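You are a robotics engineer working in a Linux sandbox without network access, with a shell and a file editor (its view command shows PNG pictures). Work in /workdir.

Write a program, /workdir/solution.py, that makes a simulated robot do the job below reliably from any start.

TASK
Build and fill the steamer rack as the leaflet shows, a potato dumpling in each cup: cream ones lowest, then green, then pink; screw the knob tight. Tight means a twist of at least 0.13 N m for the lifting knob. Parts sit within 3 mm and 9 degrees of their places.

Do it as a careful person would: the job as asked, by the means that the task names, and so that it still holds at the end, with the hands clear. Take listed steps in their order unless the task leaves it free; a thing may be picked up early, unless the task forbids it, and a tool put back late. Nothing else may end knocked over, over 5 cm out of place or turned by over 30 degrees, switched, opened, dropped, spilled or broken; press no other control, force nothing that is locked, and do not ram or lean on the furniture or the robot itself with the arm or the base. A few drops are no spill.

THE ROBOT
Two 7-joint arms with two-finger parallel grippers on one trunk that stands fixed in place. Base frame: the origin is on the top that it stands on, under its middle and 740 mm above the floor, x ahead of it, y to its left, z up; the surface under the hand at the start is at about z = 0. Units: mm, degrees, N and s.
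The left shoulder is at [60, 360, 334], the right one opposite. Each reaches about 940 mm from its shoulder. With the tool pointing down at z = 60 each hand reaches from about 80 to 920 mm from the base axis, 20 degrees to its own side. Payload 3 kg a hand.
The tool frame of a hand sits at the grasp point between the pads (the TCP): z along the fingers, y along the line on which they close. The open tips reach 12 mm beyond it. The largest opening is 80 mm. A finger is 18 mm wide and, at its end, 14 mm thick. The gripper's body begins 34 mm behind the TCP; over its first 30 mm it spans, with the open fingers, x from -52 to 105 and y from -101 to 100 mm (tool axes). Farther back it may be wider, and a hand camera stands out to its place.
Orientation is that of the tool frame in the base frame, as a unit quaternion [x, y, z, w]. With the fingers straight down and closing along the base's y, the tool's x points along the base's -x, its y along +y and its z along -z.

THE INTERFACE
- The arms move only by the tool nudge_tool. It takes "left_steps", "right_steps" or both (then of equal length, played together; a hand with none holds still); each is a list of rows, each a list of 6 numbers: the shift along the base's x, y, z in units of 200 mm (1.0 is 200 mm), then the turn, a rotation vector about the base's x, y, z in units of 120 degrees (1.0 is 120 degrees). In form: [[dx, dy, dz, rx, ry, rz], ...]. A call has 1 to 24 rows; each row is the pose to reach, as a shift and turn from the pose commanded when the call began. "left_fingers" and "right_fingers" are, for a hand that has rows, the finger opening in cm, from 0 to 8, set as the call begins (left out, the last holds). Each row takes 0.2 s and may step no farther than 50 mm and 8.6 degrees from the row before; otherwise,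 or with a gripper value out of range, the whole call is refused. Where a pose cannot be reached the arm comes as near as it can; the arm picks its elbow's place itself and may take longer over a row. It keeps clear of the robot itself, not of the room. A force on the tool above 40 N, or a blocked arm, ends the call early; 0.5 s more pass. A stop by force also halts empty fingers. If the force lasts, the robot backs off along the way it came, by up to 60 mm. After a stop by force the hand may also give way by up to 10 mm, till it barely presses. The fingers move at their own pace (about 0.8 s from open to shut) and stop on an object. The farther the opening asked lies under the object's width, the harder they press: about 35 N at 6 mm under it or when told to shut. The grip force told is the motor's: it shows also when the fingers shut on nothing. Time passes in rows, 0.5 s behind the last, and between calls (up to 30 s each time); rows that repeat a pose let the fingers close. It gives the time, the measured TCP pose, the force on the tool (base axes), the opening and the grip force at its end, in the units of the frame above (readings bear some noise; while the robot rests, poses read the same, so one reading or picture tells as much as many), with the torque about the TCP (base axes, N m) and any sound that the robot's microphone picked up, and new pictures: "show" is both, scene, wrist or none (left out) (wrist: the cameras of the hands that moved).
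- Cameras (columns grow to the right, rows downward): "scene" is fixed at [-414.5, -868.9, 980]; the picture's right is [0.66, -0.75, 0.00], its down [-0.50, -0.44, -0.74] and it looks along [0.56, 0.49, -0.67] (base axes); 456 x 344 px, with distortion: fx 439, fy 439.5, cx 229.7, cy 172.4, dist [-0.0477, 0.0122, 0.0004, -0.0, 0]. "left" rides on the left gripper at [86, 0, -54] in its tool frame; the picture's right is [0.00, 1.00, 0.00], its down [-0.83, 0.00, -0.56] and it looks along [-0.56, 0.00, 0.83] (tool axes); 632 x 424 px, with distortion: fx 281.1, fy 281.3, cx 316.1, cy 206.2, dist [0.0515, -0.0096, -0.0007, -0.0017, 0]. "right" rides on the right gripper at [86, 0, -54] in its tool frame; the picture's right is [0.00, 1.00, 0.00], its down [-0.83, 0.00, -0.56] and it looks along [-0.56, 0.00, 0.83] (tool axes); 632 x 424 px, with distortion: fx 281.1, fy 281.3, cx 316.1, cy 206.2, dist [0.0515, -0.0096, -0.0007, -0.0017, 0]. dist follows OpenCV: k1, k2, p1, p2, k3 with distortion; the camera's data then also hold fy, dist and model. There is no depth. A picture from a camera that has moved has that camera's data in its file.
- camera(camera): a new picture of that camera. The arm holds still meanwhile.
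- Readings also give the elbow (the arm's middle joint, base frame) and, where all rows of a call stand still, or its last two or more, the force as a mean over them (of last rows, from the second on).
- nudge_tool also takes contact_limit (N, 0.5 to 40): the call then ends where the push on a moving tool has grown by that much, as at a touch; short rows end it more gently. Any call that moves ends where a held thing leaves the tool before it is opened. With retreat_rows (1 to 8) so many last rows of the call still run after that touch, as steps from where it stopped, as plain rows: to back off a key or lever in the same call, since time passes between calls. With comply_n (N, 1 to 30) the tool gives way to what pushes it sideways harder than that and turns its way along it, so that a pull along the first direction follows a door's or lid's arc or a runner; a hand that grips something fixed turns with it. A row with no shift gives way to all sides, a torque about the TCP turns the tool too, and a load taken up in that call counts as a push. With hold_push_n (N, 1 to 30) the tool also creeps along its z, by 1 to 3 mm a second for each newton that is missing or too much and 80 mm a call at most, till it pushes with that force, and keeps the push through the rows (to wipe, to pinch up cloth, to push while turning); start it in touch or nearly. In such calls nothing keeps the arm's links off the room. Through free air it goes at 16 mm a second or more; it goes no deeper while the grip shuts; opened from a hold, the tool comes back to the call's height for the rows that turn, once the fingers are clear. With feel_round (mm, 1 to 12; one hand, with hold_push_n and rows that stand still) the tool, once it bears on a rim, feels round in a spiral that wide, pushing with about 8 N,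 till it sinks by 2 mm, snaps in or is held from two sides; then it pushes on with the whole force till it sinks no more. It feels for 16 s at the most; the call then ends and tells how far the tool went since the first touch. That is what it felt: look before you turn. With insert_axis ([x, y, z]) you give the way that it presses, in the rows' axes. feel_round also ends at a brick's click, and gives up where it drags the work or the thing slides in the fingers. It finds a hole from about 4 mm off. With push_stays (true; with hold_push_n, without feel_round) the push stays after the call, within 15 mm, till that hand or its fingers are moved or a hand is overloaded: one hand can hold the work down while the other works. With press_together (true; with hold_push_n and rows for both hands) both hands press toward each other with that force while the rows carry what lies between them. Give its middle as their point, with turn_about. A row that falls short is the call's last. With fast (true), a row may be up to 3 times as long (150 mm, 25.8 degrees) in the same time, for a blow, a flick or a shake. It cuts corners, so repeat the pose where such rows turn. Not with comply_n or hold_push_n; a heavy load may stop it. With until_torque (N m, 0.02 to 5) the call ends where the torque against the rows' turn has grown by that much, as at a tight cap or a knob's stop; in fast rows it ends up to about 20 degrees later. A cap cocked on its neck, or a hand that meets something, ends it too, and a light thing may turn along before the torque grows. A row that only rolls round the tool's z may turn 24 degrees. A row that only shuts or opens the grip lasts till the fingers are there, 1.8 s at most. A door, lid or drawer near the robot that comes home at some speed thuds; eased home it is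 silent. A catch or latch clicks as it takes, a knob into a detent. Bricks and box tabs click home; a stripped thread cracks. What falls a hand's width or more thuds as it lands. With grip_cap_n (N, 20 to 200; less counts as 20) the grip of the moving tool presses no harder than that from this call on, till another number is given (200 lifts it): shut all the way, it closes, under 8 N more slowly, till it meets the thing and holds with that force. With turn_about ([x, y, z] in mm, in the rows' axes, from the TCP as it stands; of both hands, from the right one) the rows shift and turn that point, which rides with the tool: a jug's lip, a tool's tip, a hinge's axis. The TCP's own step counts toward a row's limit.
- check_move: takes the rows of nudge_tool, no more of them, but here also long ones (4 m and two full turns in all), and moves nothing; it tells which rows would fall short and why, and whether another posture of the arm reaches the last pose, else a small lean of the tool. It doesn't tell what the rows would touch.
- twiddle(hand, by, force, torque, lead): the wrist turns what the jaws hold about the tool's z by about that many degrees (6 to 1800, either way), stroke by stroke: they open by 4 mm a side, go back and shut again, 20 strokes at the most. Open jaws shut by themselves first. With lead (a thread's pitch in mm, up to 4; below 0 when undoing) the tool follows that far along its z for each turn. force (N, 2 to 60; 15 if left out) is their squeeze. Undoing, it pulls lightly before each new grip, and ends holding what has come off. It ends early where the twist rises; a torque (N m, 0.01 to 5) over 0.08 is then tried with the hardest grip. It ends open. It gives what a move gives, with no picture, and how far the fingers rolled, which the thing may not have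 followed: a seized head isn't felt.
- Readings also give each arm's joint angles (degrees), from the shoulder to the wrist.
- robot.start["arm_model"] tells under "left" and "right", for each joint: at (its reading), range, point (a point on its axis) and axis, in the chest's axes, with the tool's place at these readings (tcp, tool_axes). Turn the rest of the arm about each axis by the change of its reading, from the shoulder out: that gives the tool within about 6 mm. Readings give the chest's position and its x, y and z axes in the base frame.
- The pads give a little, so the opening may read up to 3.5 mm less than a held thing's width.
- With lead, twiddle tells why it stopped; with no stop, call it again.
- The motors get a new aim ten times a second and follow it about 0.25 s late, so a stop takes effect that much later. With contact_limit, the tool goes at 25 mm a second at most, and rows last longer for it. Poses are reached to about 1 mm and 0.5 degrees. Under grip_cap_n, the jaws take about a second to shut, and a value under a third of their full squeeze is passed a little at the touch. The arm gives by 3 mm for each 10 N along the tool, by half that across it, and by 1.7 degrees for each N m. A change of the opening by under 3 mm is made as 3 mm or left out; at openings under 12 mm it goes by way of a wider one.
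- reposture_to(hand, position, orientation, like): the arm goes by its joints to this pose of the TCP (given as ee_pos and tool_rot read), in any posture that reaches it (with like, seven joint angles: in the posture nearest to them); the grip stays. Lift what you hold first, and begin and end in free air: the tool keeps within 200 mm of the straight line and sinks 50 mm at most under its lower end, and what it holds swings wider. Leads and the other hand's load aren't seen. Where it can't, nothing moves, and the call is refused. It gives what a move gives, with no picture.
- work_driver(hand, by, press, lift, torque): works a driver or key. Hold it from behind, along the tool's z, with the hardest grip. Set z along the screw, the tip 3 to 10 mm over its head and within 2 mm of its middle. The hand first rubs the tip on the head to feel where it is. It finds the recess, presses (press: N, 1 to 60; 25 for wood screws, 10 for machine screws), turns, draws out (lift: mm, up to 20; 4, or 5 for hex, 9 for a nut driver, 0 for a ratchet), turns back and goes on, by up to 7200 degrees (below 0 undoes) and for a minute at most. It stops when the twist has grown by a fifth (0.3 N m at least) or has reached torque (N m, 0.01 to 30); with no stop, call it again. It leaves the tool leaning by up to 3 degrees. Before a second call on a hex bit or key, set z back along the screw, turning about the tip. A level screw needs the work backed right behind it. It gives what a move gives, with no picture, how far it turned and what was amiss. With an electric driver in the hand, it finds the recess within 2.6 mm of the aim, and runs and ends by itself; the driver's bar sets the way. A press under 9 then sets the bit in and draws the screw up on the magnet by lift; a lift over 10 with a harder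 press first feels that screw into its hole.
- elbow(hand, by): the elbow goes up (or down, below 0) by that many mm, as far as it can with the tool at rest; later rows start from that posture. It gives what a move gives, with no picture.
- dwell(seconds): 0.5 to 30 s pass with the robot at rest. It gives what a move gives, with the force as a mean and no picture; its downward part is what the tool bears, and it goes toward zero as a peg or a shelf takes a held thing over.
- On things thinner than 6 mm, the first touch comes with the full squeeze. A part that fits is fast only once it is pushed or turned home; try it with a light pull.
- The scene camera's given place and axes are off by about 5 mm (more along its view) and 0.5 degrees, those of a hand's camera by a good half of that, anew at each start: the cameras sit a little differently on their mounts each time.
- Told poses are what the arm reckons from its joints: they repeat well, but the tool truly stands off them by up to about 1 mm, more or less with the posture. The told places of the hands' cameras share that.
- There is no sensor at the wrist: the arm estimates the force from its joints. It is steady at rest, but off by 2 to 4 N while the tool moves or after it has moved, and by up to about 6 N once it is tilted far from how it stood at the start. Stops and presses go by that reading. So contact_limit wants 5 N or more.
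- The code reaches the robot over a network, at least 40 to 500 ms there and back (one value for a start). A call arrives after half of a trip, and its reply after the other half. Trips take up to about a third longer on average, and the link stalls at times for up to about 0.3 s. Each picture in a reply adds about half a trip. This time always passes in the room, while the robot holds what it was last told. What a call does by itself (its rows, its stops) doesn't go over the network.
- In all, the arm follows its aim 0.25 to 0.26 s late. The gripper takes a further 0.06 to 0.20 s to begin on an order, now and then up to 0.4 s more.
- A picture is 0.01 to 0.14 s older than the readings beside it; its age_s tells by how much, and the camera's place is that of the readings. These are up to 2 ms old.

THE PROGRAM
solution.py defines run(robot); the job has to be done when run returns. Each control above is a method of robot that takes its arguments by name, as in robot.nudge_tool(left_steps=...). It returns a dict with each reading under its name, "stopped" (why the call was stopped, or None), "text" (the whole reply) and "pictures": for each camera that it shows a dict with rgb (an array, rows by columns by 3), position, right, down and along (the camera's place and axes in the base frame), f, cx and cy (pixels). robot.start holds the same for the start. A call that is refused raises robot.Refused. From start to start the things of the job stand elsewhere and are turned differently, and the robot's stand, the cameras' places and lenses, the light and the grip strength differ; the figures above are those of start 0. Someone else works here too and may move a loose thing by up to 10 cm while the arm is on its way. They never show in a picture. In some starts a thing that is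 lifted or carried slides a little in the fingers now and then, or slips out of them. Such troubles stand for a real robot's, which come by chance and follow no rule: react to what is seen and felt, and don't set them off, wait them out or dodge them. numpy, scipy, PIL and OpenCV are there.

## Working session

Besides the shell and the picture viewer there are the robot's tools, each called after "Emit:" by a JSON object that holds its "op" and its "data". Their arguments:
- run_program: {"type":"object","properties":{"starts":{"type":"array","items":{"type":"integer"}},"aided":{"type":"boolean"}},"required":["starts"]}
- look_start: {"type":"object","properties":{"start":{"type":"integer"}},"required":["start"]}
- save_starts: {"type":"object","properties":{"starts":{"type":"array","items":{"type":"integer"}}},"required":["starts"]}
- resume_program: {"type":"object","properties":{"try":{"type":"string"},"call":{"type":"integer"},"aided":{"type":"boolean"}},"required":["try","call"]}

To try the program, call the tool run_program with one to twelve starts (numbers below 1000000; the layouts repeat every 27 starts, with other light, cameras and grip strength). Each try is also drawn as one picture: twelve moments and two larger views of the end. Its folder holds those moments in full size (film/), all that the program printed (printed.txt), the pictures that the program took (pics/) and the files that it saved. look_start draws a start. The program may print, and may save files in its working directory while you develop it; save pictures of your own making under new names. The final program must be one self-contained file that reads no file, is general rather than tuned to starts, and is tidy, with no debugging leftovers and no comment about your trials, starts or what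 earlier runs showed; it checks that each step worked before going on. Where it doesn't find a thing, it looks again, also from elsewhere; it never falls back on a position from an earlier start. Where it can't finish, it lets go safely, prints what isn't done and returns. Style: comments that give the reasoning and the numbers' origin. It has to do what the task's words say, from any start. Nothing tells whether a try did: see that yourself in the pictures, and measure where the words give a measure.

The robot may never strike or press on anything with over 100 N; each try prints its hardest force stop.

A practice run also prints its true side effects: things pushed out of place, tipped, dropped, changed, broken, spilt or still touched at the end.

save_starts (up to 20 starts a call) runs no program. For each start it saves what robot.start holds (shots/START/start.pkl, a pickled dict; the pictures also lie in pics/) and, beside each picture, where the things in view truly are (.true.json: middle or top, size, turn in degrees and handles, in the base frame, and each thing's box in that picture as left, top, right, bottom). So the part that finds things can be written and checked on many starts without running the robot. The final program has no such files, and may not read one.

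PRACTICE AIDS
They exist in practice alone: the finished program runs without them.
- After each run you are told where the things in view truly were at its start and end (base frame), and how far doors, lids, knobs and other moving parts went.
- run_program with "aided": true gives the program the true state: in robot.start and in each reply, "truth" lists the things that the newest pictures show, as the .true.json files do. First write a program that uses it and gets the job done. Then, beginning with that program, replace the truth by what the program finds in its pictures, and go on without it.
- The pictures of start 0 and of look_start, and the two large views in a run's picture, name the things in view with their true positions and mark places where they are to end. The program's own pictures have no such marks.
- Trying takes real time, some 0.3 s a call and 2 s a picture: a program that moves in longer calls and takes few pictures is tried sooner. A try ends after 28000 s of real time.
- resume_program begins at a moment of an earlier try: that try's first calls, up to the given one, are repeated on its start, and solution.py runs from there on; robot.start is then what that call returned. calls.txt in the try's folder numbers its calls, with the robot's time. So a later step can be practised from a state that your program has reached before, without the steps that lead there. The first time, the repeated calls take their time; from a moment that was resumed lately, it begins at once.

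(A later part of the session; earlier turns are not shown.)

```bash
cd /workdir && cat src/10_base.py src/20_view.py
```

```text
"""Builds and fills the dumpling steamer as its leaflet shows.

The leaflet's order: foot; three times a tray, then a spacer tube and four dumplings
(cream, green, pink); lid; knob. The right arm does the work and finds everything
with its hand camera, which it first calibrates on the perforations of a tray.
The post is taller than the fingers are long, so the hand leans away from it and
can lower each part right down to its seat.

Units are mm, degrees and N. A pose is [x, y, z, yaw, pitch, roll] of the TCP. With
all angles 0 the fingers point down and the camera is on the side of -x; with a
negative pitch the hand leans away from the camera's side, which puts the camera on top.
"""
from itertools import combinations, islice, permutations, product

import cv2
import numpy as np
from scipy.optimize import least_squares
from scipy.spatial import cKDTree
from scipy.spatial.transform import Rotation

# The parts, as measured in calibrated close-up pictures.
FOOT_R, FOOT_RIM, COLLAR_TOP = 68.0, 11.0, 24.0
POST_HALF, POST_SHOULDER, POST_TOP, STUD_FACE_R = 5.0, 174.0, 189.0, 2.0
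TRAY_R, PLATE, HUB_R, HUB_TOP, HOLE_HALF = 76.0, 3.0, 12.5, 18.0, 5.5
CUP_AT, CUP_R, CUP_TOP, DOT_Z = 47.4, 25.0, 13.5, 3.3
TUBE_R, TUBE_BORE, TUBE_H = 11.25, 7.5, 28.0
LID_R, LID_TOP = 60.0, 12.0
KNOB_R, KNOB_H, NECK_R, KNOB_SEAT, THREAD_PITCH = 17.5, 28.0, 10.0, 175.6, 1.0
DUMPLING_R, DUMPLING_H, BOARD_TOP = 20.0, 29.0, 10.0
STOREY = HUB_TOP + TUBE_H
LID_RIM = COLLAR_TOP + 3 * STOREY + PLATE
COLOURS = ("cream", "green", "pink")
STACK = ["tray", "tube"] * 3 + ["lid", "knob"]

UP, TCP = np.array([0.0, 0.0, 1.0]), np.zeros(3)
FINGERS_DOWN = np.diag([-1.0, 1.0, -1.0])


class Trouble(Exception):
    """A step did not work out; the caller looks again and has another go."""


def heading(angle):
    """Level unit vector(s) at this angle from the base's x."""
    a = np.radians(angle)
    return np.stack([np.cos(a), np.sin(a), np.zeros_like(a)], -1)


def bearing(v):
    return np.degrees(np.arctan2(v[..., 1], v[..., 0]))


def wrap(angle, period=360.0):
    return (angle + period / 2) % period - period / 2


def at_height(p, z):
    return np.array([p[0], p[1], z], float)


def apart(a, b):
    """Level distance."""
    return np.hypot(a[0] - b[0], a[1] - b[1])


def spin(yaw):
    return Rotation.from_euler("z", yaw, degrees=True).as_matrix()


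def turned(vector):
    return Rotation.from_rotvec(vector, degrees=True).as_matrix()


def pose(p, yaw, pitch, roll=0.0):
    return np.array([p[0], p[1], p[2], yaw, pitch, roll], float)


def lifted(q, dz):
    return q + [0, 0, dz, 0, 0, 0]


def axes_of(q):
    """The tool's axes (columns) at the pose(s) q."""
    angles = np.asarray(q)[..., 3:6] * [1, -1, 1]
    return Rotation.from_euler("ZYX", angles, degrees=True).as_matrix() @ FINGERS_DOWN


def pose_from(p, axes, yaw_near):
    yaw, pitch, roll = Rotation.from_matrix(axes @ FINGERS_DOWN).as_euler("ZYX", degrees=True)
    return pose(p, yaw_near + wrap(yaw - yaw_near), -pitch, roll)


def ring(radius, z, count):
    return radius * heading(np.arange(count) * 360.0 / count) + z * UP


# ---------------------------------------------------------------- pictures

def blur(image, sigma):
    return cv2.GaussianBlur(image, None, sigma)


def disc_kernel(diameter):
    size = int(diameter) // 2 * 2 + 1
    return cv2.getStructuringElement(cv2.MORPH_ELLIPSE, (size, size))


def look_up(image, uv, outside=np.nan):
    """The image's values at pixel positions of any shape."""
    flat = uv.reshape(-1, uv.shape[-2] if uv.ndim > 1 else 1, 2).astype(np.float32)
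    values = cv2.remap(image, flat[..., 0], flat[..., 1], cv2.INTER_LINEAR,
                       borderValue=(outside,) * 3)
    return values.reshape(uv.shape[:-1] + image.shape[2:])


class View:
    """A hand camera's picture. The place told with it is off by a mm or two against the
    hand's readings, so the camera is placed by those, and corrected by its calibrated `mount`."""

    def __init__(self, picture, hand_pose, mount, opening):
        self.K = np.array([[picture["f"], 0, picture["cx"]],
                           [0, picture["fy"], picture["cy"]], [0, 0, 1]])
        self.dist = np.array(picture["dist"], float)
        self.tcp, self.tool_axes = hand_pose[:3], axes_of(hand_pose)
        self.remount(mount)
        # In logarithms, shade and colour cast are mere offsets.
        self.log = np.log(picture["rgb"].astype(np.float32) + 6)
        self.grey = self.log.mean(2)
        # Blur leaves an edge in its place only in the plain values.
        self.light = picture["rgb"].astype(np.float32).mean(2)
        self.free = self._past_fingers(opening)

    def remount(self, mount):
        """Sets the camera at this place and rotation vector in the tool's frame."""
        self.eye = self.tcp + self.tool_axes @ mount[:3]
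        self.axes = self.tool_axes @ turned(mount[3:])

    def project(self, points):
        c = (np.asarray(points, float) - self.eye) @ self.axes
        depth = np.maximum(c[..., 2], 1.0)
        x, y = np.clip(c[..., 0] / depth, -2, 2), np.clip(c[..., 1] / depth, -2, 2)
        k1, k2, p1, p2, k3 = self.dist
        r2 = x * x + y * y
        gain = 1 + r2 * (k1 + r2 * (k2 + r2 * k3))
        xd = x * gain + 2 * p1 * x * y + p2 * (r2 + 2 * x * x)
        yd = y * gain + p1 * (r2 + 2 * y * y) + 2 * p2 * x * y
        return np.stack([xd, yd], -1) * np.diag(self.K)[:2] + self.K[:2, 2]

    def rays(self, uv):
        """Unit directions of sight through these pixels."""
        n = cv2.undistortPoints(np.asarray(uv, float).reshape(-1, 1, 2), self.K, self.dist)[:, 0]
        d = np.column_stack([n, np.ones(len(n))]) @ self.axes.T
        return d / np.linalg.norm(d, axis=1, keepdims=True)

    def on_level(self, uv, z):
        d = self.rays(uv)
        return self.eye + d * (z - self.eye[2]) / np.minimum(d[:, 2:], -1e-3)

    def sees(self, points):
        """Which of the points lie in the picture and not behind a finger."""
        return look_up(self.free, self.project(points), 0) > 0.99

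    def frames(self, points):
        """Whether all the points lie within the picture's border."""
        return np.isfinite(look_up(self.grey, self.project(points))).all()

    def flat(self, image, centre, half, step, axes=np.eye(3)):
        """The image redrawn on a square of a plane, and the plane's point for each pixel."""
        a = np.arange(-half, half + step / 2, step)
        points = centre + a[:, None, None] * axes[:, 0] + a[None, :, None] * axes[:, 1]
        return look_up(image, self.project(points)), points

    def _past_fingers(self, opening):
        free = np.ones(self.grey.shape, np.float32)
        for low, high in finger_boxes(opening):
            corners = box_corners(low - 2, high + 2) @ self.tool_axes.T + self.tcp
            cv2.fillConvexPoly(free, cv2.convexHull(self.project(corners).astype(np.int32)), 0)
        return free

    def tints(self, table):
        """Per pixel: warmth (red over blue) and greenness, both counted from the table's."""
        return tints_of(blur(self.log, 1.0)) - table


def tints_of(log):
    r, g, b = log[..., 0], log[..., 1], log[..., 2]
    return np.stack([r - b, g - (r + b) / 2], -1)


def table_tint(view):
    """The table's colour: the commonest one in a view from high above."""
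    tints = tints_of(blur(view.log, 2.0))[view.free > 0][::7]
    bluer = tints[tints[:, 0] <= np.percentile(tints[:, 0], 55)]
    return np.median(bluer, axis=0)
```

```bash
cd /workdir && cat src/30_find.py
```

```text
# ---------------------------------------------------------------- finding things
# Tints counted from the table's blue: steel has a warmth of 0.15 to 0.4, wood and
# dumplings over 0.5. Greenness is about -0.04 for wood, 0 for steel, 0.09 for cream,
# 0.47 for green and -0.43 for pink dumplings.

def on_table(point):
    """Whether this lies ahead of the robot's bases and between the side walls."""
    return 60 < point[0] < 720 and -780 < point[1] < 420


def not_table(view, table):
    """1 where a pixel shows anything but the table; NaN behind the fingers."""
    warmth = view.tints(table)[..., 0]
    glare = view.log.min(2) > np.log(235)
    return np.where(view.free > 0, (warmth > 0.1) | glare, np.nan).astype(np.float32)


def ring_mean(image, inner, outer):
    """Mean of the known pixels in a ring round each pixel, and the share that is known."""
    r = np.hypot(*(np.indices((2 * int(outer) + 3,) * 2) - int(outer) - 1))
    kernel = ((r >= inner) & (r <= outer)).astype(np.float32)
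    kernel /= kernel.sum()
    known = cv2.filter2D(np.isfinite(image).astype(np.float32), -1, kernel,
                         borderType=cv2.BORDER_CONSTANT)
    total = cv2.filter2D(np.nan_to_num(image), -1, kernel, borderType=cv2.BORDER_CONSTANT)
    return total / np.maximum(known, 1e-3), known


def peaks(score, least, spacing):
    """Rows and columns of the local maxima over `least`, the best first."""
    score = np.nan_to_num(score, nan=-9).astype(np.float32)
    tops = np.argwhere((score >= cv2.dilate(score, np.ones((5, 5)))) & (score > least))
    kept = []
    for top in sorted(tops, key=lambda t: -score[tuple(t)]):
        if all(np.hypot(*(top - k)) > spacing for k in kept):
            kept.append(top)
    return [tuple(k) for k in kept]


def vertex(before, at, after):
    """Where the parabola through three samples peaks, from the middle one."""
    return np.clip((before - after) / np.minimum(2 * (before - 2 * at + after), -1e-9), -1, 1)


def below_camera(view, z):
    """Middle and half width of the square at height z that the picture covers best."""
    middle = view.on_level(view.K[:2, 2], z)[0]
    return middle, min(1.1 * np.linalg.norm(middle - view.eye), 480)


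def edge_points(view, image, points, normals, reach):
    """Slides each point along its normal to where the image rises most steeply.
    Returns the moved points of those that met an edge."""
    steps = np.linspace(-reach, reach, 41)
    line = points[:, None] + steps[:, None] * normals[:, None]
    values = cv2.GaussianBlur(look_up(image, view.project(line)), (7, 1), 1.2)
    rise = np.nan_to_num(np.gradient(values, axis=1))
    rows, k = np.arange(len(points)), rise[:, 1:-1].argmax(1) + 1
    best = rise[rows, k]
    shift = steps[k] + vertex(rise[rows, k - 1], best, rise[rows, k + 1]) * reach / 20
    met = view.sees(line).all(1) & (best > 0.3 * np.median(best)) & (abs(shift) < 0.9 * reach)
    return (points + shift[:, None] * normals)[met], met


def fit_circle(view, image, centre, radius, reach):
    """The level circle near the given one across which the image rises outwards:
    its centre, its radius and the share of its outline that agrees."""
    normals = ring(1, 0, 72)
    centre, share = np.array(centre, float), 0.0
    for span in (reach, reach * 0.6):
        found, _ = edge_points(view, image, centre + radius * normals, normals, span)
        if len(found) < 18:
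            return centre, radius, 0.0
        fit = least_squares(lambda x: np.hypot(*(found[:, :2] - x[:2]).T) - x[2],
                            [*centre[:2], radius], loss="cauchy", f_scale=reach / 12)
        centre[:2], radius = fit.x[:2], fit.x[2]
        share = np.sum(abs(fit.fun) < reach / 5) / len(normals)
    return centre, radius, share


def find_discs(view, table, kinds, least=0.62):
    """Discs against the table's blue. `kinds` maps a name to the radius and height of its
    rim; the result lists (name, centre), the clearest first."""
    step, found = 1.5, []
    steel = not_table(view, table) * (view.tints(table)[..., 0] < 0.55)
    for name, (radius, z) in kinds.items():
        flat, points = view.flat(steel, *below_camera(view, z), step)
        inner, known = ring_mean(flat, (radius - 5) / step, radius / step)
        outer, _ = ring_mean(flat, (radius + 2.5) / step, (radius + 7) / step)
        score = np.where(known > 0.7, inner - outer, 0)
        found += [(score[k], name, points[k]) for k in peaks(score, least, 60 / step)]
    kept = []
    for _, name, centre in sorted(found, key=lambda disc: -disc[0]):
        if all(apart(centre, other) > 50 for _, other in kept):
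            kept.append((name, centre))
    return kept


def colour_masks(tints):
    warmth, green = tints[..., 0], tints[..., 1]
    return {"cream": (warmth > 0.48) & (green > 0.025) & (green < 0.22),
            "green": (warmth > 0.4) & (green > 0.22), "pink": (warmth > 0.4) & (green < -0.22)}


def colour_shows(view, tints, middle, colour):
    """Whether a dumpling of this colour fills the place round this point."""
    return colour_masks(look_up(tints, view.project(middle + ring(10, 0, 12))))[colour].mean() > 0.6


def find_dumplings(view, table, support=None):
    """Colour and middle of the underside of each dumpling. Unless `support` tells the height
    that they lie on, it is the table's where that shows round them, and else the board's."""
    tints, solid, found = view.tints(table), not_table(view, table), []
    for colour, mask in colour_masks(tints).items():
        mask = cv2.morphologyEx((mask & (view.free > 0)).astype(np.uint8), cv2.MORPH_OPEN,
                                disc_kernel(7))
        depth = cv2.distanceTransform(mask, cv2.DIST_L2, 5)
        for row, column in peaks(depth, 5, 10):
            z = support
            if z is None:
                around = [column, row] + ring(1.45 * depth[row, column], 0, 36)[:, :2]
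                z = 0.0 if np.sum(look_up(solid, around) < 0.5) > 14 else BOARD_TOP
            guess = view.on_level([column, row], z + DUMPLING_H / 2)[0]
            radius = depth[row, column] * np.linalg.norm(guess - view.eye) / view.K[0, 0]
            if (10 < radius < 30 and on_table(guess)
                    and all(apart(guess, other) > 15 for _, other in found)):
                middle = fit_dumpling(view, tints, guess, colour)
                if (middle is not None and all(apart(middle, other) > 15 for _, other in found)
                        and view.frames(middle + ring(1.3 * DUMPLING_R, 0, 8))):
                    found.append((colour, at_height(middle, z)))
    return found


def fit_dumpling(view, tints, guess, colour):
    """The middle of a dumpling of this colour near the guess and at its height, or None.
    Stretched in z it is a ball, which the rays through its outline touch."""
    stretch, middle = np.array([1, 1, 2 * DUMPLING_R / DUMPLING_H]), guess

    def misses(x, rays):
        to_middle = (at_height(x, guess[2]) - view.eye) * stretch
        return np.linalg.norm(np.cross(rays, to_middle), axis=1) - x[2]

    for reach in (9.0, 5.0, 3.5):
        core = np.median(look_up(tints, view.project(middle + ring(7, 0, 12)), 0), axis=0)
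        # Neither shade nor a neighbour's reflection has quite the colour of its core.
        unlike = cv2.magnitude(tints[..., 0] - float(core[0]), 3 * (tints[..., 1] - float(core[1])))
        across = np.linalg.svd([(middle - view.eye) * stretch])[2][1:]
        normals = ring(1, 0, 48)[:, :2] @ across / stretch
        outline, _ = edge_points(view, unlike, middle + (DUMPLING_R - 0.5) * normals, normals, reach)
        if len(outline) < 10 or not colour_masks(core)[colour]:
            return None
        rays = (outline - view.eye) * stretch
        fit = least_squares(misses, [*middle[:2], DUMPLING_R], loss="cauchy", f_scale=reach / 7,
                            args=[rays / np.linalg.norm(rays, axis=1, keepdims=True)])
        middle = at_height(fit.x, guess[2])
    beyond = look_up(unlike, view.project(middle + 1.2 * (outline - middle)))
    is_round = np.sum((abs(fit.fun) < 1.3) & (beyond > 0.17)) > max(0.55 * len(outline), 11)
    return middle if is_round and 0.8 < fit.x[2] / DUMPLING_R < 1.15 else None


def find_tubes(view, middle, half):
    """Centres of tube ends that face up in this level square: a dark bore in a bright ring."""
    grey, points = view.flat(np.where(view.free > 0, view.grey, np.nan), middle, half, 1.0)
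    bore, known = ring_mean(grey, 0, 4.5)
    smooth = blur(grey, 0.8)
    rim = np.sort([np.roll(smooth, np.round(d[:2]).astype(int), (0, 1))
                   for d in ring(9.3, 0, 16)], axis=0)[1]
    found = []
    for k in peaks(np.where(known > 0.95, rim - bore, 0), 0.4, 15):
        centre, radius, share = fit_circle(view, view.light, points[k], TUBE_BORE, 3.0)
        if share > 0.7 and abs(radius - TUBE_BORE) < 1.3:
            found.append(centre)
    return found


def fit_tube(view, top):
    """Middle of a standing tube's upper end within 6 mm of this point, or None."""
    end, clearness = fit_rings(view, top, (TUBE_BORE, TUBE_R), 6)
    bore, wall = (look_up(view.grey, view.project(end + ring(r, 0, 24))) for r in (4.5, 9.4))
    say('   rings', end - top, clearness, np.percentile(wall, 20) - np.median(bore))
    if clearness < 1.5 or np.percentile(wall, 20) - np.median(bore) < 0.2:
        return None
    return view.on_level(view.project(end), top[2])[0]


def tube_shows(view, top, way):
    """Whether the post passes through a tube's end at this point. Seen from the side `way`,
    square to a face of the post, the bore shows as a dark gap right and left of it."""
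    contrasts = []
    for side in heading(way + np.array([90, -90])):
        grey = look_up(view.grey, view.project(top + np.arange(4.5, 11.1, 0.25)[:, None] * side))
        contrasts.append(grey[-11:].max() - grey[:12].min())
    say('   contrasts', np.array(contrasts), way)
    return min(contrasts) > 0.45


def find_knobs(view, table):
    """Centres of the tops of black, knob-sized lumps with the bare table round them."""
    step = 1.5
    square = (*below_camera(view, KNOB_H - 5), step)
    grey, points = view.flat(np.where(view.free > 0, view.grey, np.nan), *square)
    solid, _ = view.flat(not_table(view, table), *square)
    warmth, _ = view.flat(view.tints(table)[..., 0], *square)
    core, known = ring_mean(grey, 0, 13 / step)
    spread = np.sqrt(abs(ring_mean(grey ** 2, 0, 13 / step)[0] - core ** 2))
    around, known_around = ring_mean(grey, 26 / step, 32 / step)
    likely = ((known > 0.95) & (known_around > 0.5) & (spread < 0.3)
              & (ring_mean(solid, 26 / step, 32 / step)[0] < 0.5)
              & (ring_mean(solid, 0, 13 / step)[0] > 0.6)
              & (ring_mean(warmth, 0, 13 / step)[0] < 0.45))
    found = []
    for k in peaks(np.where(likely, around - core, 0), 0.45, 30 / step):
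        centre, radius, share = fit_circle(view, view.grey, at_height(points[k], KNOB_H - 1),
                                           KNOB_R, 7.0)
        if share > 0.5 and abs(radius - KNOB_R) < 3:
            found.append(centre)
    return found


def fit_neck(view, guess):
    """Middle of the knob's underside, from the arc of its round, black neck that faces
    a slanting camera; or None."""
    normals = heading(bearing(view.eye - guess) + np.linspace(-32, 32, 17))
    found, _ = edge_points(view, view.grey, guess + NECK_R * normals, normals, 6.0)
    if len(found) < 11:
        return None
    fit = least_squares(lambda x: np.hypot(*(found[:, :2] - x).T) - NECK_R, guess[:2],
                        loss="cauchy", f_scale=0.2)
    middle = at_height(fit.x, guess[2])
    inside, outside = (np.median(look_up(view.grey, view.project(middle + r * normals)))
                       for r in (NECK_R - 2, NECK_R + 3))
    return middle if np.median(abs(fit.fun)) < 0.3 and outside - inside > 0.25 else None


def knob_gap(view, post):
    """How far the knob stands above its seat, or None if there is none on the stud. Seen from
    the side, its black head overhangs the neck and stands out against the bright lid."""
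    offsets = np.outer([1, -1], np.linspace(13, 15, 5)).reshape(-1, 1)
    seated = at_height(post, KNOB_SEAT + 7.5) + offsets * heading(bearing(view.eye - post) + 90)
    found, _ = edge_points(view, view.grey, seated + 3 * UP, np.tile(-UP, (10, 1)), 10.0)
    if len(found) < 8:
        return None
    above, below = (np.median(look_up(view.grey, view.project(found + dz * UP))) for dz in (4, -4))
    say('   gap', found[:, 2] - seated[0, 2], below - above)
    return found[:, 2].mean() - seated[0, 2] if below - above > 0.5 else None


def find_leaflet(views, table):
    """Middle, backward direction and half width of the leaflet's lower edge, or None.
    It is the first long stretch of paper that is met on the way out from the robot."""
    step, middle = 3.0, np.array([500.0, -200.0, 0.0])
    flats = [view.flat(not_table(view, table), middle, 480, step) for view in views]
    votes, points = np.array([flat for flat, _ in flats]), flats[0][1]
    paper = np.nansum(votes, 0) > 0.99 * np.isfinite(votes).sum(0)
    unseen = np.isnan(votes).all(0)
    # No part is as much as 200 mm long.
    wide = cv2.morphologyEx((paper | unseen).astype(np.uint8), cv2.MORPH_OPEN,
                            np.ones((9, int(200 / step))), borderValue=0) & paper
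    wide[points[..., 0] < middle[0]] = 0
    columns = np.flatnonzero(wide.any(0))
    edge = points[wide.argmax(0)[columns], columns]
    best = None
    for angle in np.arange(-30, 30.1, 0.5) if len(edge) else ():
        depth = edge @ heading(angle)
        agree = abs(depth - depth[:, None]) < 4
        on_line = agree[agree.sum(1).argmax()]
        if best is None or on_line.sum() > len(best[1]):
            best = heading(angle), edge[on_line]
    if best is None or len(best[1]) < 120 / step:
        return None
    # Its ends are where the table shows again behind that line.
    back, edge = best
    along, inside = np.arange(-600, 600, 5.0), edge[len(edge) // 2]
    probes = inside + 25 * back + along[:, None] * np.cross(UP, back)
    bare = np.any([look_up(not_table(view, table), view.project(probes)) < 0.5 for view in views], 0)
    ends = along[bare & (along < 0)].max(initial=-600), along[bare & (along > 0)].min(initial=600)
    return inside + np.mean(ends) * np.cross(UP, back), back, np.ptp(ends) / 2


CUPS = CUP_AT * heading(np.arange(4) * 90.0 + 45)
CUP_DOTS = np.vstack([[0, 0, 0], ring(8.0, 0, 4), ring(15.2, 0, 12)])
TRAY_DOTS = (CUPS[:, None] + CUP_DOTS).reshape(-1, 3) + DOT_Z * UP


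def find_dots(view, origin, axes):
    """The perforations round a tray's guessed pose, as points in the plane of its dots."""
    step = 0.4
    grey, points = view.flat(view.grey, origin + axes[:, 2] * DOT_Z, 100, step, axes)
    smooth = blur(grey, 1.0 / step)
    xx, yy, xy = (cv2.Sobel(smooth, -1, *order, scale=0.25 / step ** 2)
                  for order in ((2, 0), (0, 2), (1, 1)))
    # A dot curves up in every direction; an edge or a groove does not.
    dip = np.nan_to_num((xx + yy) / 2 - np.hypot((xx - yy) / 2, xy))
    top = (dip >= cv2.dilate(dip, np.ones((9, 9)))) & (dip > 0.03)
    i, j = np.nonzero(top[1:-1, 1:-1])
    i, j = i + 1, j + 1
    bowl = np.nan_to_num(xx + yy)
    di = vertex(bowl[i - 1, j], bowl[i, j], bowl[i + 1, j])
    dj = vertex(bowl[i, j - 1], bowl[i, j], bowl[i, j + 1])
    dots = points[i, j] + step * (di[:, None] * axes[:, 0] + dj[:, None] * axes[:, 1])
    return dots[view.sees(dots)] if len(dots) else dots


def cup_centres(dots):
    """The dots that have four others evenly round them and a ring of more beyond."""
    if len(dots) < 17:
        return np.zeros((0, 3))
    distance, index = cKDTree(dots).query(dots, 17)
    inner = distance[:, 1:5].mean(1)
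    lopsided = np.linalg.norm(dots[index[:, 1:5]].mean(1) - dots, axis=1)
    outer = (abs(distance[:, 5:] / inner[:, None] - 1.9) < 0.25).sum(1)
    return dots[(abs(inner - 8) < 2) & (lopsided < 0.7) & (outer >= 8)
                & (np.ptp(distance[:, 1:5], axis=1) < 2)]


class TrayFit:
    """A tray's pose (the middle of its underside and its axes) from its perforations."""

    def __init__(self, origin, axes):
        self.origin, self.axes = np.array(origin, float), axes
        self.model = self.pixels = np.zeros((0, 3))

    @property
    def yaw(self):
        return bearing(self.axes[:, 0])

    @property
    def tilt(self):
        return np.degrees(np.arccos(min(self.axes[2, 2], 1.0)))

    def solve(self, view, model, pixels, level=False):
        def placed(x):
            return self.origin + x[:3], turned(x[3:]) @ self.axes

        def misses(x):
            origin, axes = placed(x)
            stay = x[[2, 3, 4]] * (3.0 if level else 0.02)
            return np.r_[(view.project(model @ axes.T + origin) - pixels).ravel(), stay]

        self.origin, self.axes = placed(least_squares(misses, np.zeros(6), loss="soft_l1",
                                                      f_scale=0.5).x)

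    def refine(self, view, level=False):
        """From a pose that is right within 3 mm; tells how many dots agree."""
        for tolerance in (3.2, 1.5, 0.7):
            dots = find_dots(view, self.origin, self.axes)
            if len(dots) < 10:
                return 0
            distance, index = cKDTree(dots).query(TRAY_DOTS @ self.axes.T + self.origin)
            near = distance < tolerance
            if near.sum() < 10:
                return 0
            self.model, self.pixels = TRAY_DOTS[near], view.project(dots[index[near]])
            self.solve(view, self.model, self.pixels, level)
            # The 17 dots of one cup are too close together to tell the tilt.
            level = near.sum() < 22
        return len(self.model)


def fit_tray(view, origin, axes, least=24):
    """The tray within some 20 mm and 20 degrees of tilt of this pose, or None.
    One empty cup has to show whole, and at least so many dots in all."""
    dots = find_dots(view, origin, axes)
    likely = [centre for centre in cup_centres(dots)
              if abs(np.hypot(*((centre - origin) @ axes)[:2]) - CUP_AT) < 24][:5]
    # A dot near a cup's rim may pass for a cup's middle, so fewer of them are tried too.
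    for centres in (np.array(some) for count in (4, 3, 2, 1) for some in combinations(likely, count)):
        # A cup's four inner dots lie along the tray's axes; the tray looks the same every 90 degrees.
        inner = dots[cKDTree(dots).query(centres, 5)[1][:, 1:]] - centres[:, None]
        turn = spin(np.angle(np.exp(4j * np.radians(bearing(inner @ axes))).sum(), deg=True) / 4)
        which = cKDTree(CUPS @ turn.T).query((centres - origin) @ axes)[1]
        if len(set(which)) < len(which):
            continue
        model = CUPS[which] + DOT_Z * UP
        tray = TrayFit(np.mean(centres - model @ (axes @ turn).T, axis=0), axes @ turn)
        if len(centres) > 1:
            tray.solve(view, model, view.project(centres))
        if tray.refine(view, level=len(centres) < 2) >= least:
            return tray
    return None


def fit_cup(view, middle, yaw):
    """A cup's middle, known within 3.5 mm, from the few dots that show beside a held dumpling;
    the given one if they are too few."""
    model = middle + CUP_DOTS @ spin(yaw).T + DOT_Z * UP
    shifts = (find_dots(view, middle, np.eye(3))[:, None] - model).reshape(-1, 3)
    shifts = shifts[np.linalg.norm(shifts, axis=1) < 3.5]
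    agree = max(np.linalg.norm(shifts[:, None] - shifts, axis=2) < 0.6, key=np.sum, default=[])
    say('   low dots', np.sum(agree), shifts[agree].mean(0) if np.sum(agree) else None)
    return middle + shifts[agree].mean(0) if np.sum(agree) >= 3 else middle


def calibrate(views, trays, mount):
    """The camera's mount that makes several views of one tray on the table agree."""
    first = trays[0]
    quarters = [np.round((t.yaw - first.yaw) / 90) * 90 for t in trays]

    def misses(x):
        out = []
        for k, (view, tray) in enumerate(zip(views, trays)):
            # The arm's own pose is good to some 0.3 mm and 0.05 degrees from view to view.
            slack = x[10 + 6 * k:16 + 6 * k]
            view.remount(x[:6] + slack)
            points = tray.model @ spin(x[9] + quarters[k]).T + x[6:9]
            out += [(view.project(points) - tray.pixels).ravel() / 0.2,
                    slack / [0.3, 0.3, 0.3, 0.05, 0.05, 0.05]]
        return np.concatenate(out + [[x[8] / 0.5]])

    start = np.r_[mount, first.origin[:2], 0, first.yaw, np.zeros(6 * len(views))]
    fit = least_squares(misses, start, loss="soft_l1")
    for view in views:
        view.remount(fit.x[:6])
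    return fit.x[:6], np.abs(fit.x[10:].reshape(-1, 6)[:, :3]).max()


def fit_square(views, centre, outlines, play):
    """Centre and yaw of concentric level squares, given as (half side, height), whose edges
    show best within `play` of this point; and how much they stand out from other yaws."""
    step, half = 0.1, 12.0
    sides = np.repeat(np.arange(4) * 90.0, 9)
    along = np.tile(np.linspace(-0.85, 0.85, 9), 4)[:, None]
    slopes = [(size, np.dstack(np.gradient(blur(np.nan_to_num(
        view.flat(view.light, at_height(centre, z), half, step)[0]), 2.0))))
              for size, z in outlines for view in views]

    def strength(shifts, yaw):
        normals, total = heading(yaw + sides)[:, :2], 0
        for size, slope in slopes:
            edge = size * (normals + along * heading(yaw + sides + 90)[:, :2])
            at = (shifts[:, None] + edge + half) / step
            across = (look_up(slope, at[..., ::-1], 0) * normals).sum(-1)
            rooted = np.sign(across) * np.sqrt(abs(across))
            total = total + abs(rooted.reshape(len(shifts), 4, -1).mean(2)).sum(1)
        return total

    grid = np.stack(np.meshgrid(*[np.linspace(-1, 1, 9)] * 2), -1).reshape(-1, 2)
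    shift, yaws, typical = np.zeros(2), np.arange(0, 90, 2.0), None
    for span in (play, play / 4):
        scores = np.array([strength(shift + span * grid, yaw) for yaw in yaws])
        turn, place = np.unravel_index(scores.argmax(), scores.shape)
        shift, yaw = shift + span * grid[place], yaws[turn]
        typical, yaws = typical or np.median(scores.max(1)), yaw + np.arange(-3, 3.1, 0.2)
    return centre + at_height(shift, 0), yaw, scores.max() / typical


def fit_rings(view, centre, radii, play):
    """Centre of concentric level circles whose edges show best within `play` of this point,
    whatever lies behind them; and how much they stand out. Their size tells their height."""
    step = max(radii) / 80
    half = 1.2 * max(radii) + play
    flat = blur(np.nan_to_num(view.flat(view.log, centre, half, step)[0]), 1.5)
    slopes, normals = np.gradient(flat, axis=(0, 1)), ring(1, 0, 60)[:, :2]

    def strength(shifts, size):
        total = 0
        for radius in radii:
            at = (shifts[:, None] + size * radius * normals + half)[..., ::-1] / step
            across = sum(look_up(slopes[k], at, 0) * normals[:, k, None] for k in (0, 1))
            total = total + np.sqrt(np.linalg.norm(across, axis=2)).mean(1)
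        return total

    grid = np.stack(np.meshgrid(*[np.linspace(-1, 1, 21)] * 2), -1).reshape(-1, 2)
    shift, size, typical = np.zeros(2), 1.0, None
    for span, growth in ((play, 0.08), (play / 8, 0.02)):
        sizes = size + growth * np.linspace(-1, 1, 11)
        scores = np.array([strength(shift + span * grid, s) for s in sizes])
        which, place = np.unravel_index(scores.argmax(), scores.shape)
        shift, size, typical = shift + span * grid[place], sizes[which], typical or np.median(scores)
    return view.eye + (centre + at_height(shift, 0) - view.eye) / size, scores.max() / typical


def fit_hole(view, centre):
    """Centre and yaw of the dark square hole near this point of a hub's top, or None."""
    grey, points = view.flat(view.grey, centre, 26, 0.4)
    inner, outer = ring_mean(grey, 0, 5 / 0.4)[0], ring_mean(grey, 8.5 / 0.4, 11.5 / 0.4)[0]
    for k in peaks(outer - inner, 0.3, 20)[:2]:
        place, yaw, clearness = fit_square([view], points[k], [(HOLE_HALF, centre[2])], 2.4)
        if clearness > 1.15:
            return place, yaw
    return None


def find_studs(view, guess, reach):
    """Where the stud's face may be, within reach of the guess: a light disc in a dark chamfer."""
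    step = 0.2
    grey, points = view.flat(view.grey, at_height(guess, POST_TOP), reach + 3, step)
    face, known = ring_mean(grey, 0, 1.5 / step)
    smooth = blur(grey, 1.0)
    chamfer = np.sort([np.roll(smooth, np.round(d[:2] / step).astype(int), (0, 1))
                       for d in ring(2.45, 0, 16)], axis=0)[10]
    found = []
    for k in peaks(np.where(known > 0.95, face - chamfer, 0), 0.03, 3 / step)[:8]:
        centre, radius, share = fit_circle(view, -view.light, points[k], STUD_FACE_R, 0.9)
        if share > 0.5 and abs(radius - STUD_FACE_R) < 0.4 and apart(centre, guess) < reach:
            found.append(centre)
    return found


def post_edges(yaw, lowest):
    """The edges of the post's top as pairs of ends. The square's chamfer is 1.4 mm wide and
    2.5 mm high; long edges come in halves, since what lies behind them may change."""
    squares = [ring(half * np.sqrt(2), z, 4) @ spin(yaw + 45).T for half, z in (
        (POST_HALF, lowest), (POST_HALF, POST_SHOULDER - 1), (POST_HALF - 1.4, POST_SHOULDER + 1.5))]
    long = [squares[:2]] + [(square, np.roll(square, 1, 0)) for square in squares[1:]]
    halves = [(end, (a + b) / 2) for a, b in long for end in (a, b)]
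    face = ring(STUD_FACE_R, POST_TOP, 8)
    return np.vstack([np.stack(pair, 1)
                      for pair in halves + [squares[1:], (face, np.roll(face, 1, 0))]])


def post_strength(view, centres, yaws, lowest):
    """For each yaw and centre, how well the post's edges show."""
    du, dv = np.gradient(blur(view.log, 1.0), axis=(1, 0))
    scores = []
    for yaw in yaws:
        edges = post_edges(yaw, lowest)
        middles, eye = edges.mean(1), view.eye - centres.mean(0)
        sight = (middles + np.linspace(0.02, 0.5, 49)[:, None, None] * (eye - middles)) @ spin(yaw)
        x, y, z = np.moveaxis(abs(sight), 2, 0)
        hidden = (((np.maximum(x, y) < POST_HALF - 0.2) & (z < POST_SHOULDER - 1))
                  | ((np.hypot(x, y) < 3.3) & (z < POST_TOP - 1))).any(0)
        a, b = np.moveaxis(view.project(centres[:, None, None] + edges[~hidden]), 2, 0)
        way = (b - a) / np.linalg.norm(b - a, axis=2, keepdims=True)
        across = np.mean([look_up(du, uv, 0) * way[..., 1:] - look_up(dv, uv, 0) * way[..., :1]
                          for uv in np.linspace(a, b, 11)[1::2]], axis=0)
        scores.append(np.sqrt(np.linalg.norm(across, axis=2)).mean(1))
    return np.array(scores)


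def fit_post(views, guess, seat):
    """Place and yaw of the post within 8 mm of the guess, from views of its top from several
    sides, or None. Only the true post is seen in the same place from two of them."""
    centre, yaws = at_height(guess, 0), np.arange(0, 90, 5.0)
    for span, count in ((8.0, 33), (0.5, 11)):
        steps = np.linspace(-span, span, count)
        centres = centre + np.stack(np.meshgrid(steps, steps, [0]), -1).reshape(-1, 3)
        scores = np.array([post_strength(view, centres, yaws, max(seat + 2, 140)) for view in views])
        turn, place = np.unravel_index(scores.sum(0).argmax(), scores.shape[1:])
        centre, yaw = centres[place], yaws[turn]
        alone = np.linalg.norm(centres[scores[:, turn].argmax(1)] - centre, axis=1)
        if np.sum(alone < 0.8) < 2:
            return None
        yaws = yaw + np.arange(-3, 3.1, 0.5)
    # The long, clear edges that face a camera give the truest yaw.
    along = np.linspace(-3.6, 3.6, 15)
    for _ in range(2):
        slants = []
        for view, side in product(views, yaw + np.arange(4) * 90):
            if abs(wrap(bearing(view.eye - centre) - side)) < 68:
                edge = (at_height(centre, POST_SHOULDER - 1) + (POST_HALF - 0.1) * heading(side)
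                        + along[:, None] * heading(side + 90))
                found, met = edge_points(view, -view.light, edge, heading(np.full(15, side)), 0.9)
                if met.sum() > 11:
                    slants.append(-np.polyfit(along[met], (found - centre) @ heading(side), 1)[0])
        yaw += np.degrees(np.median(slants)) if slants else 0
    return centre, yaw
```

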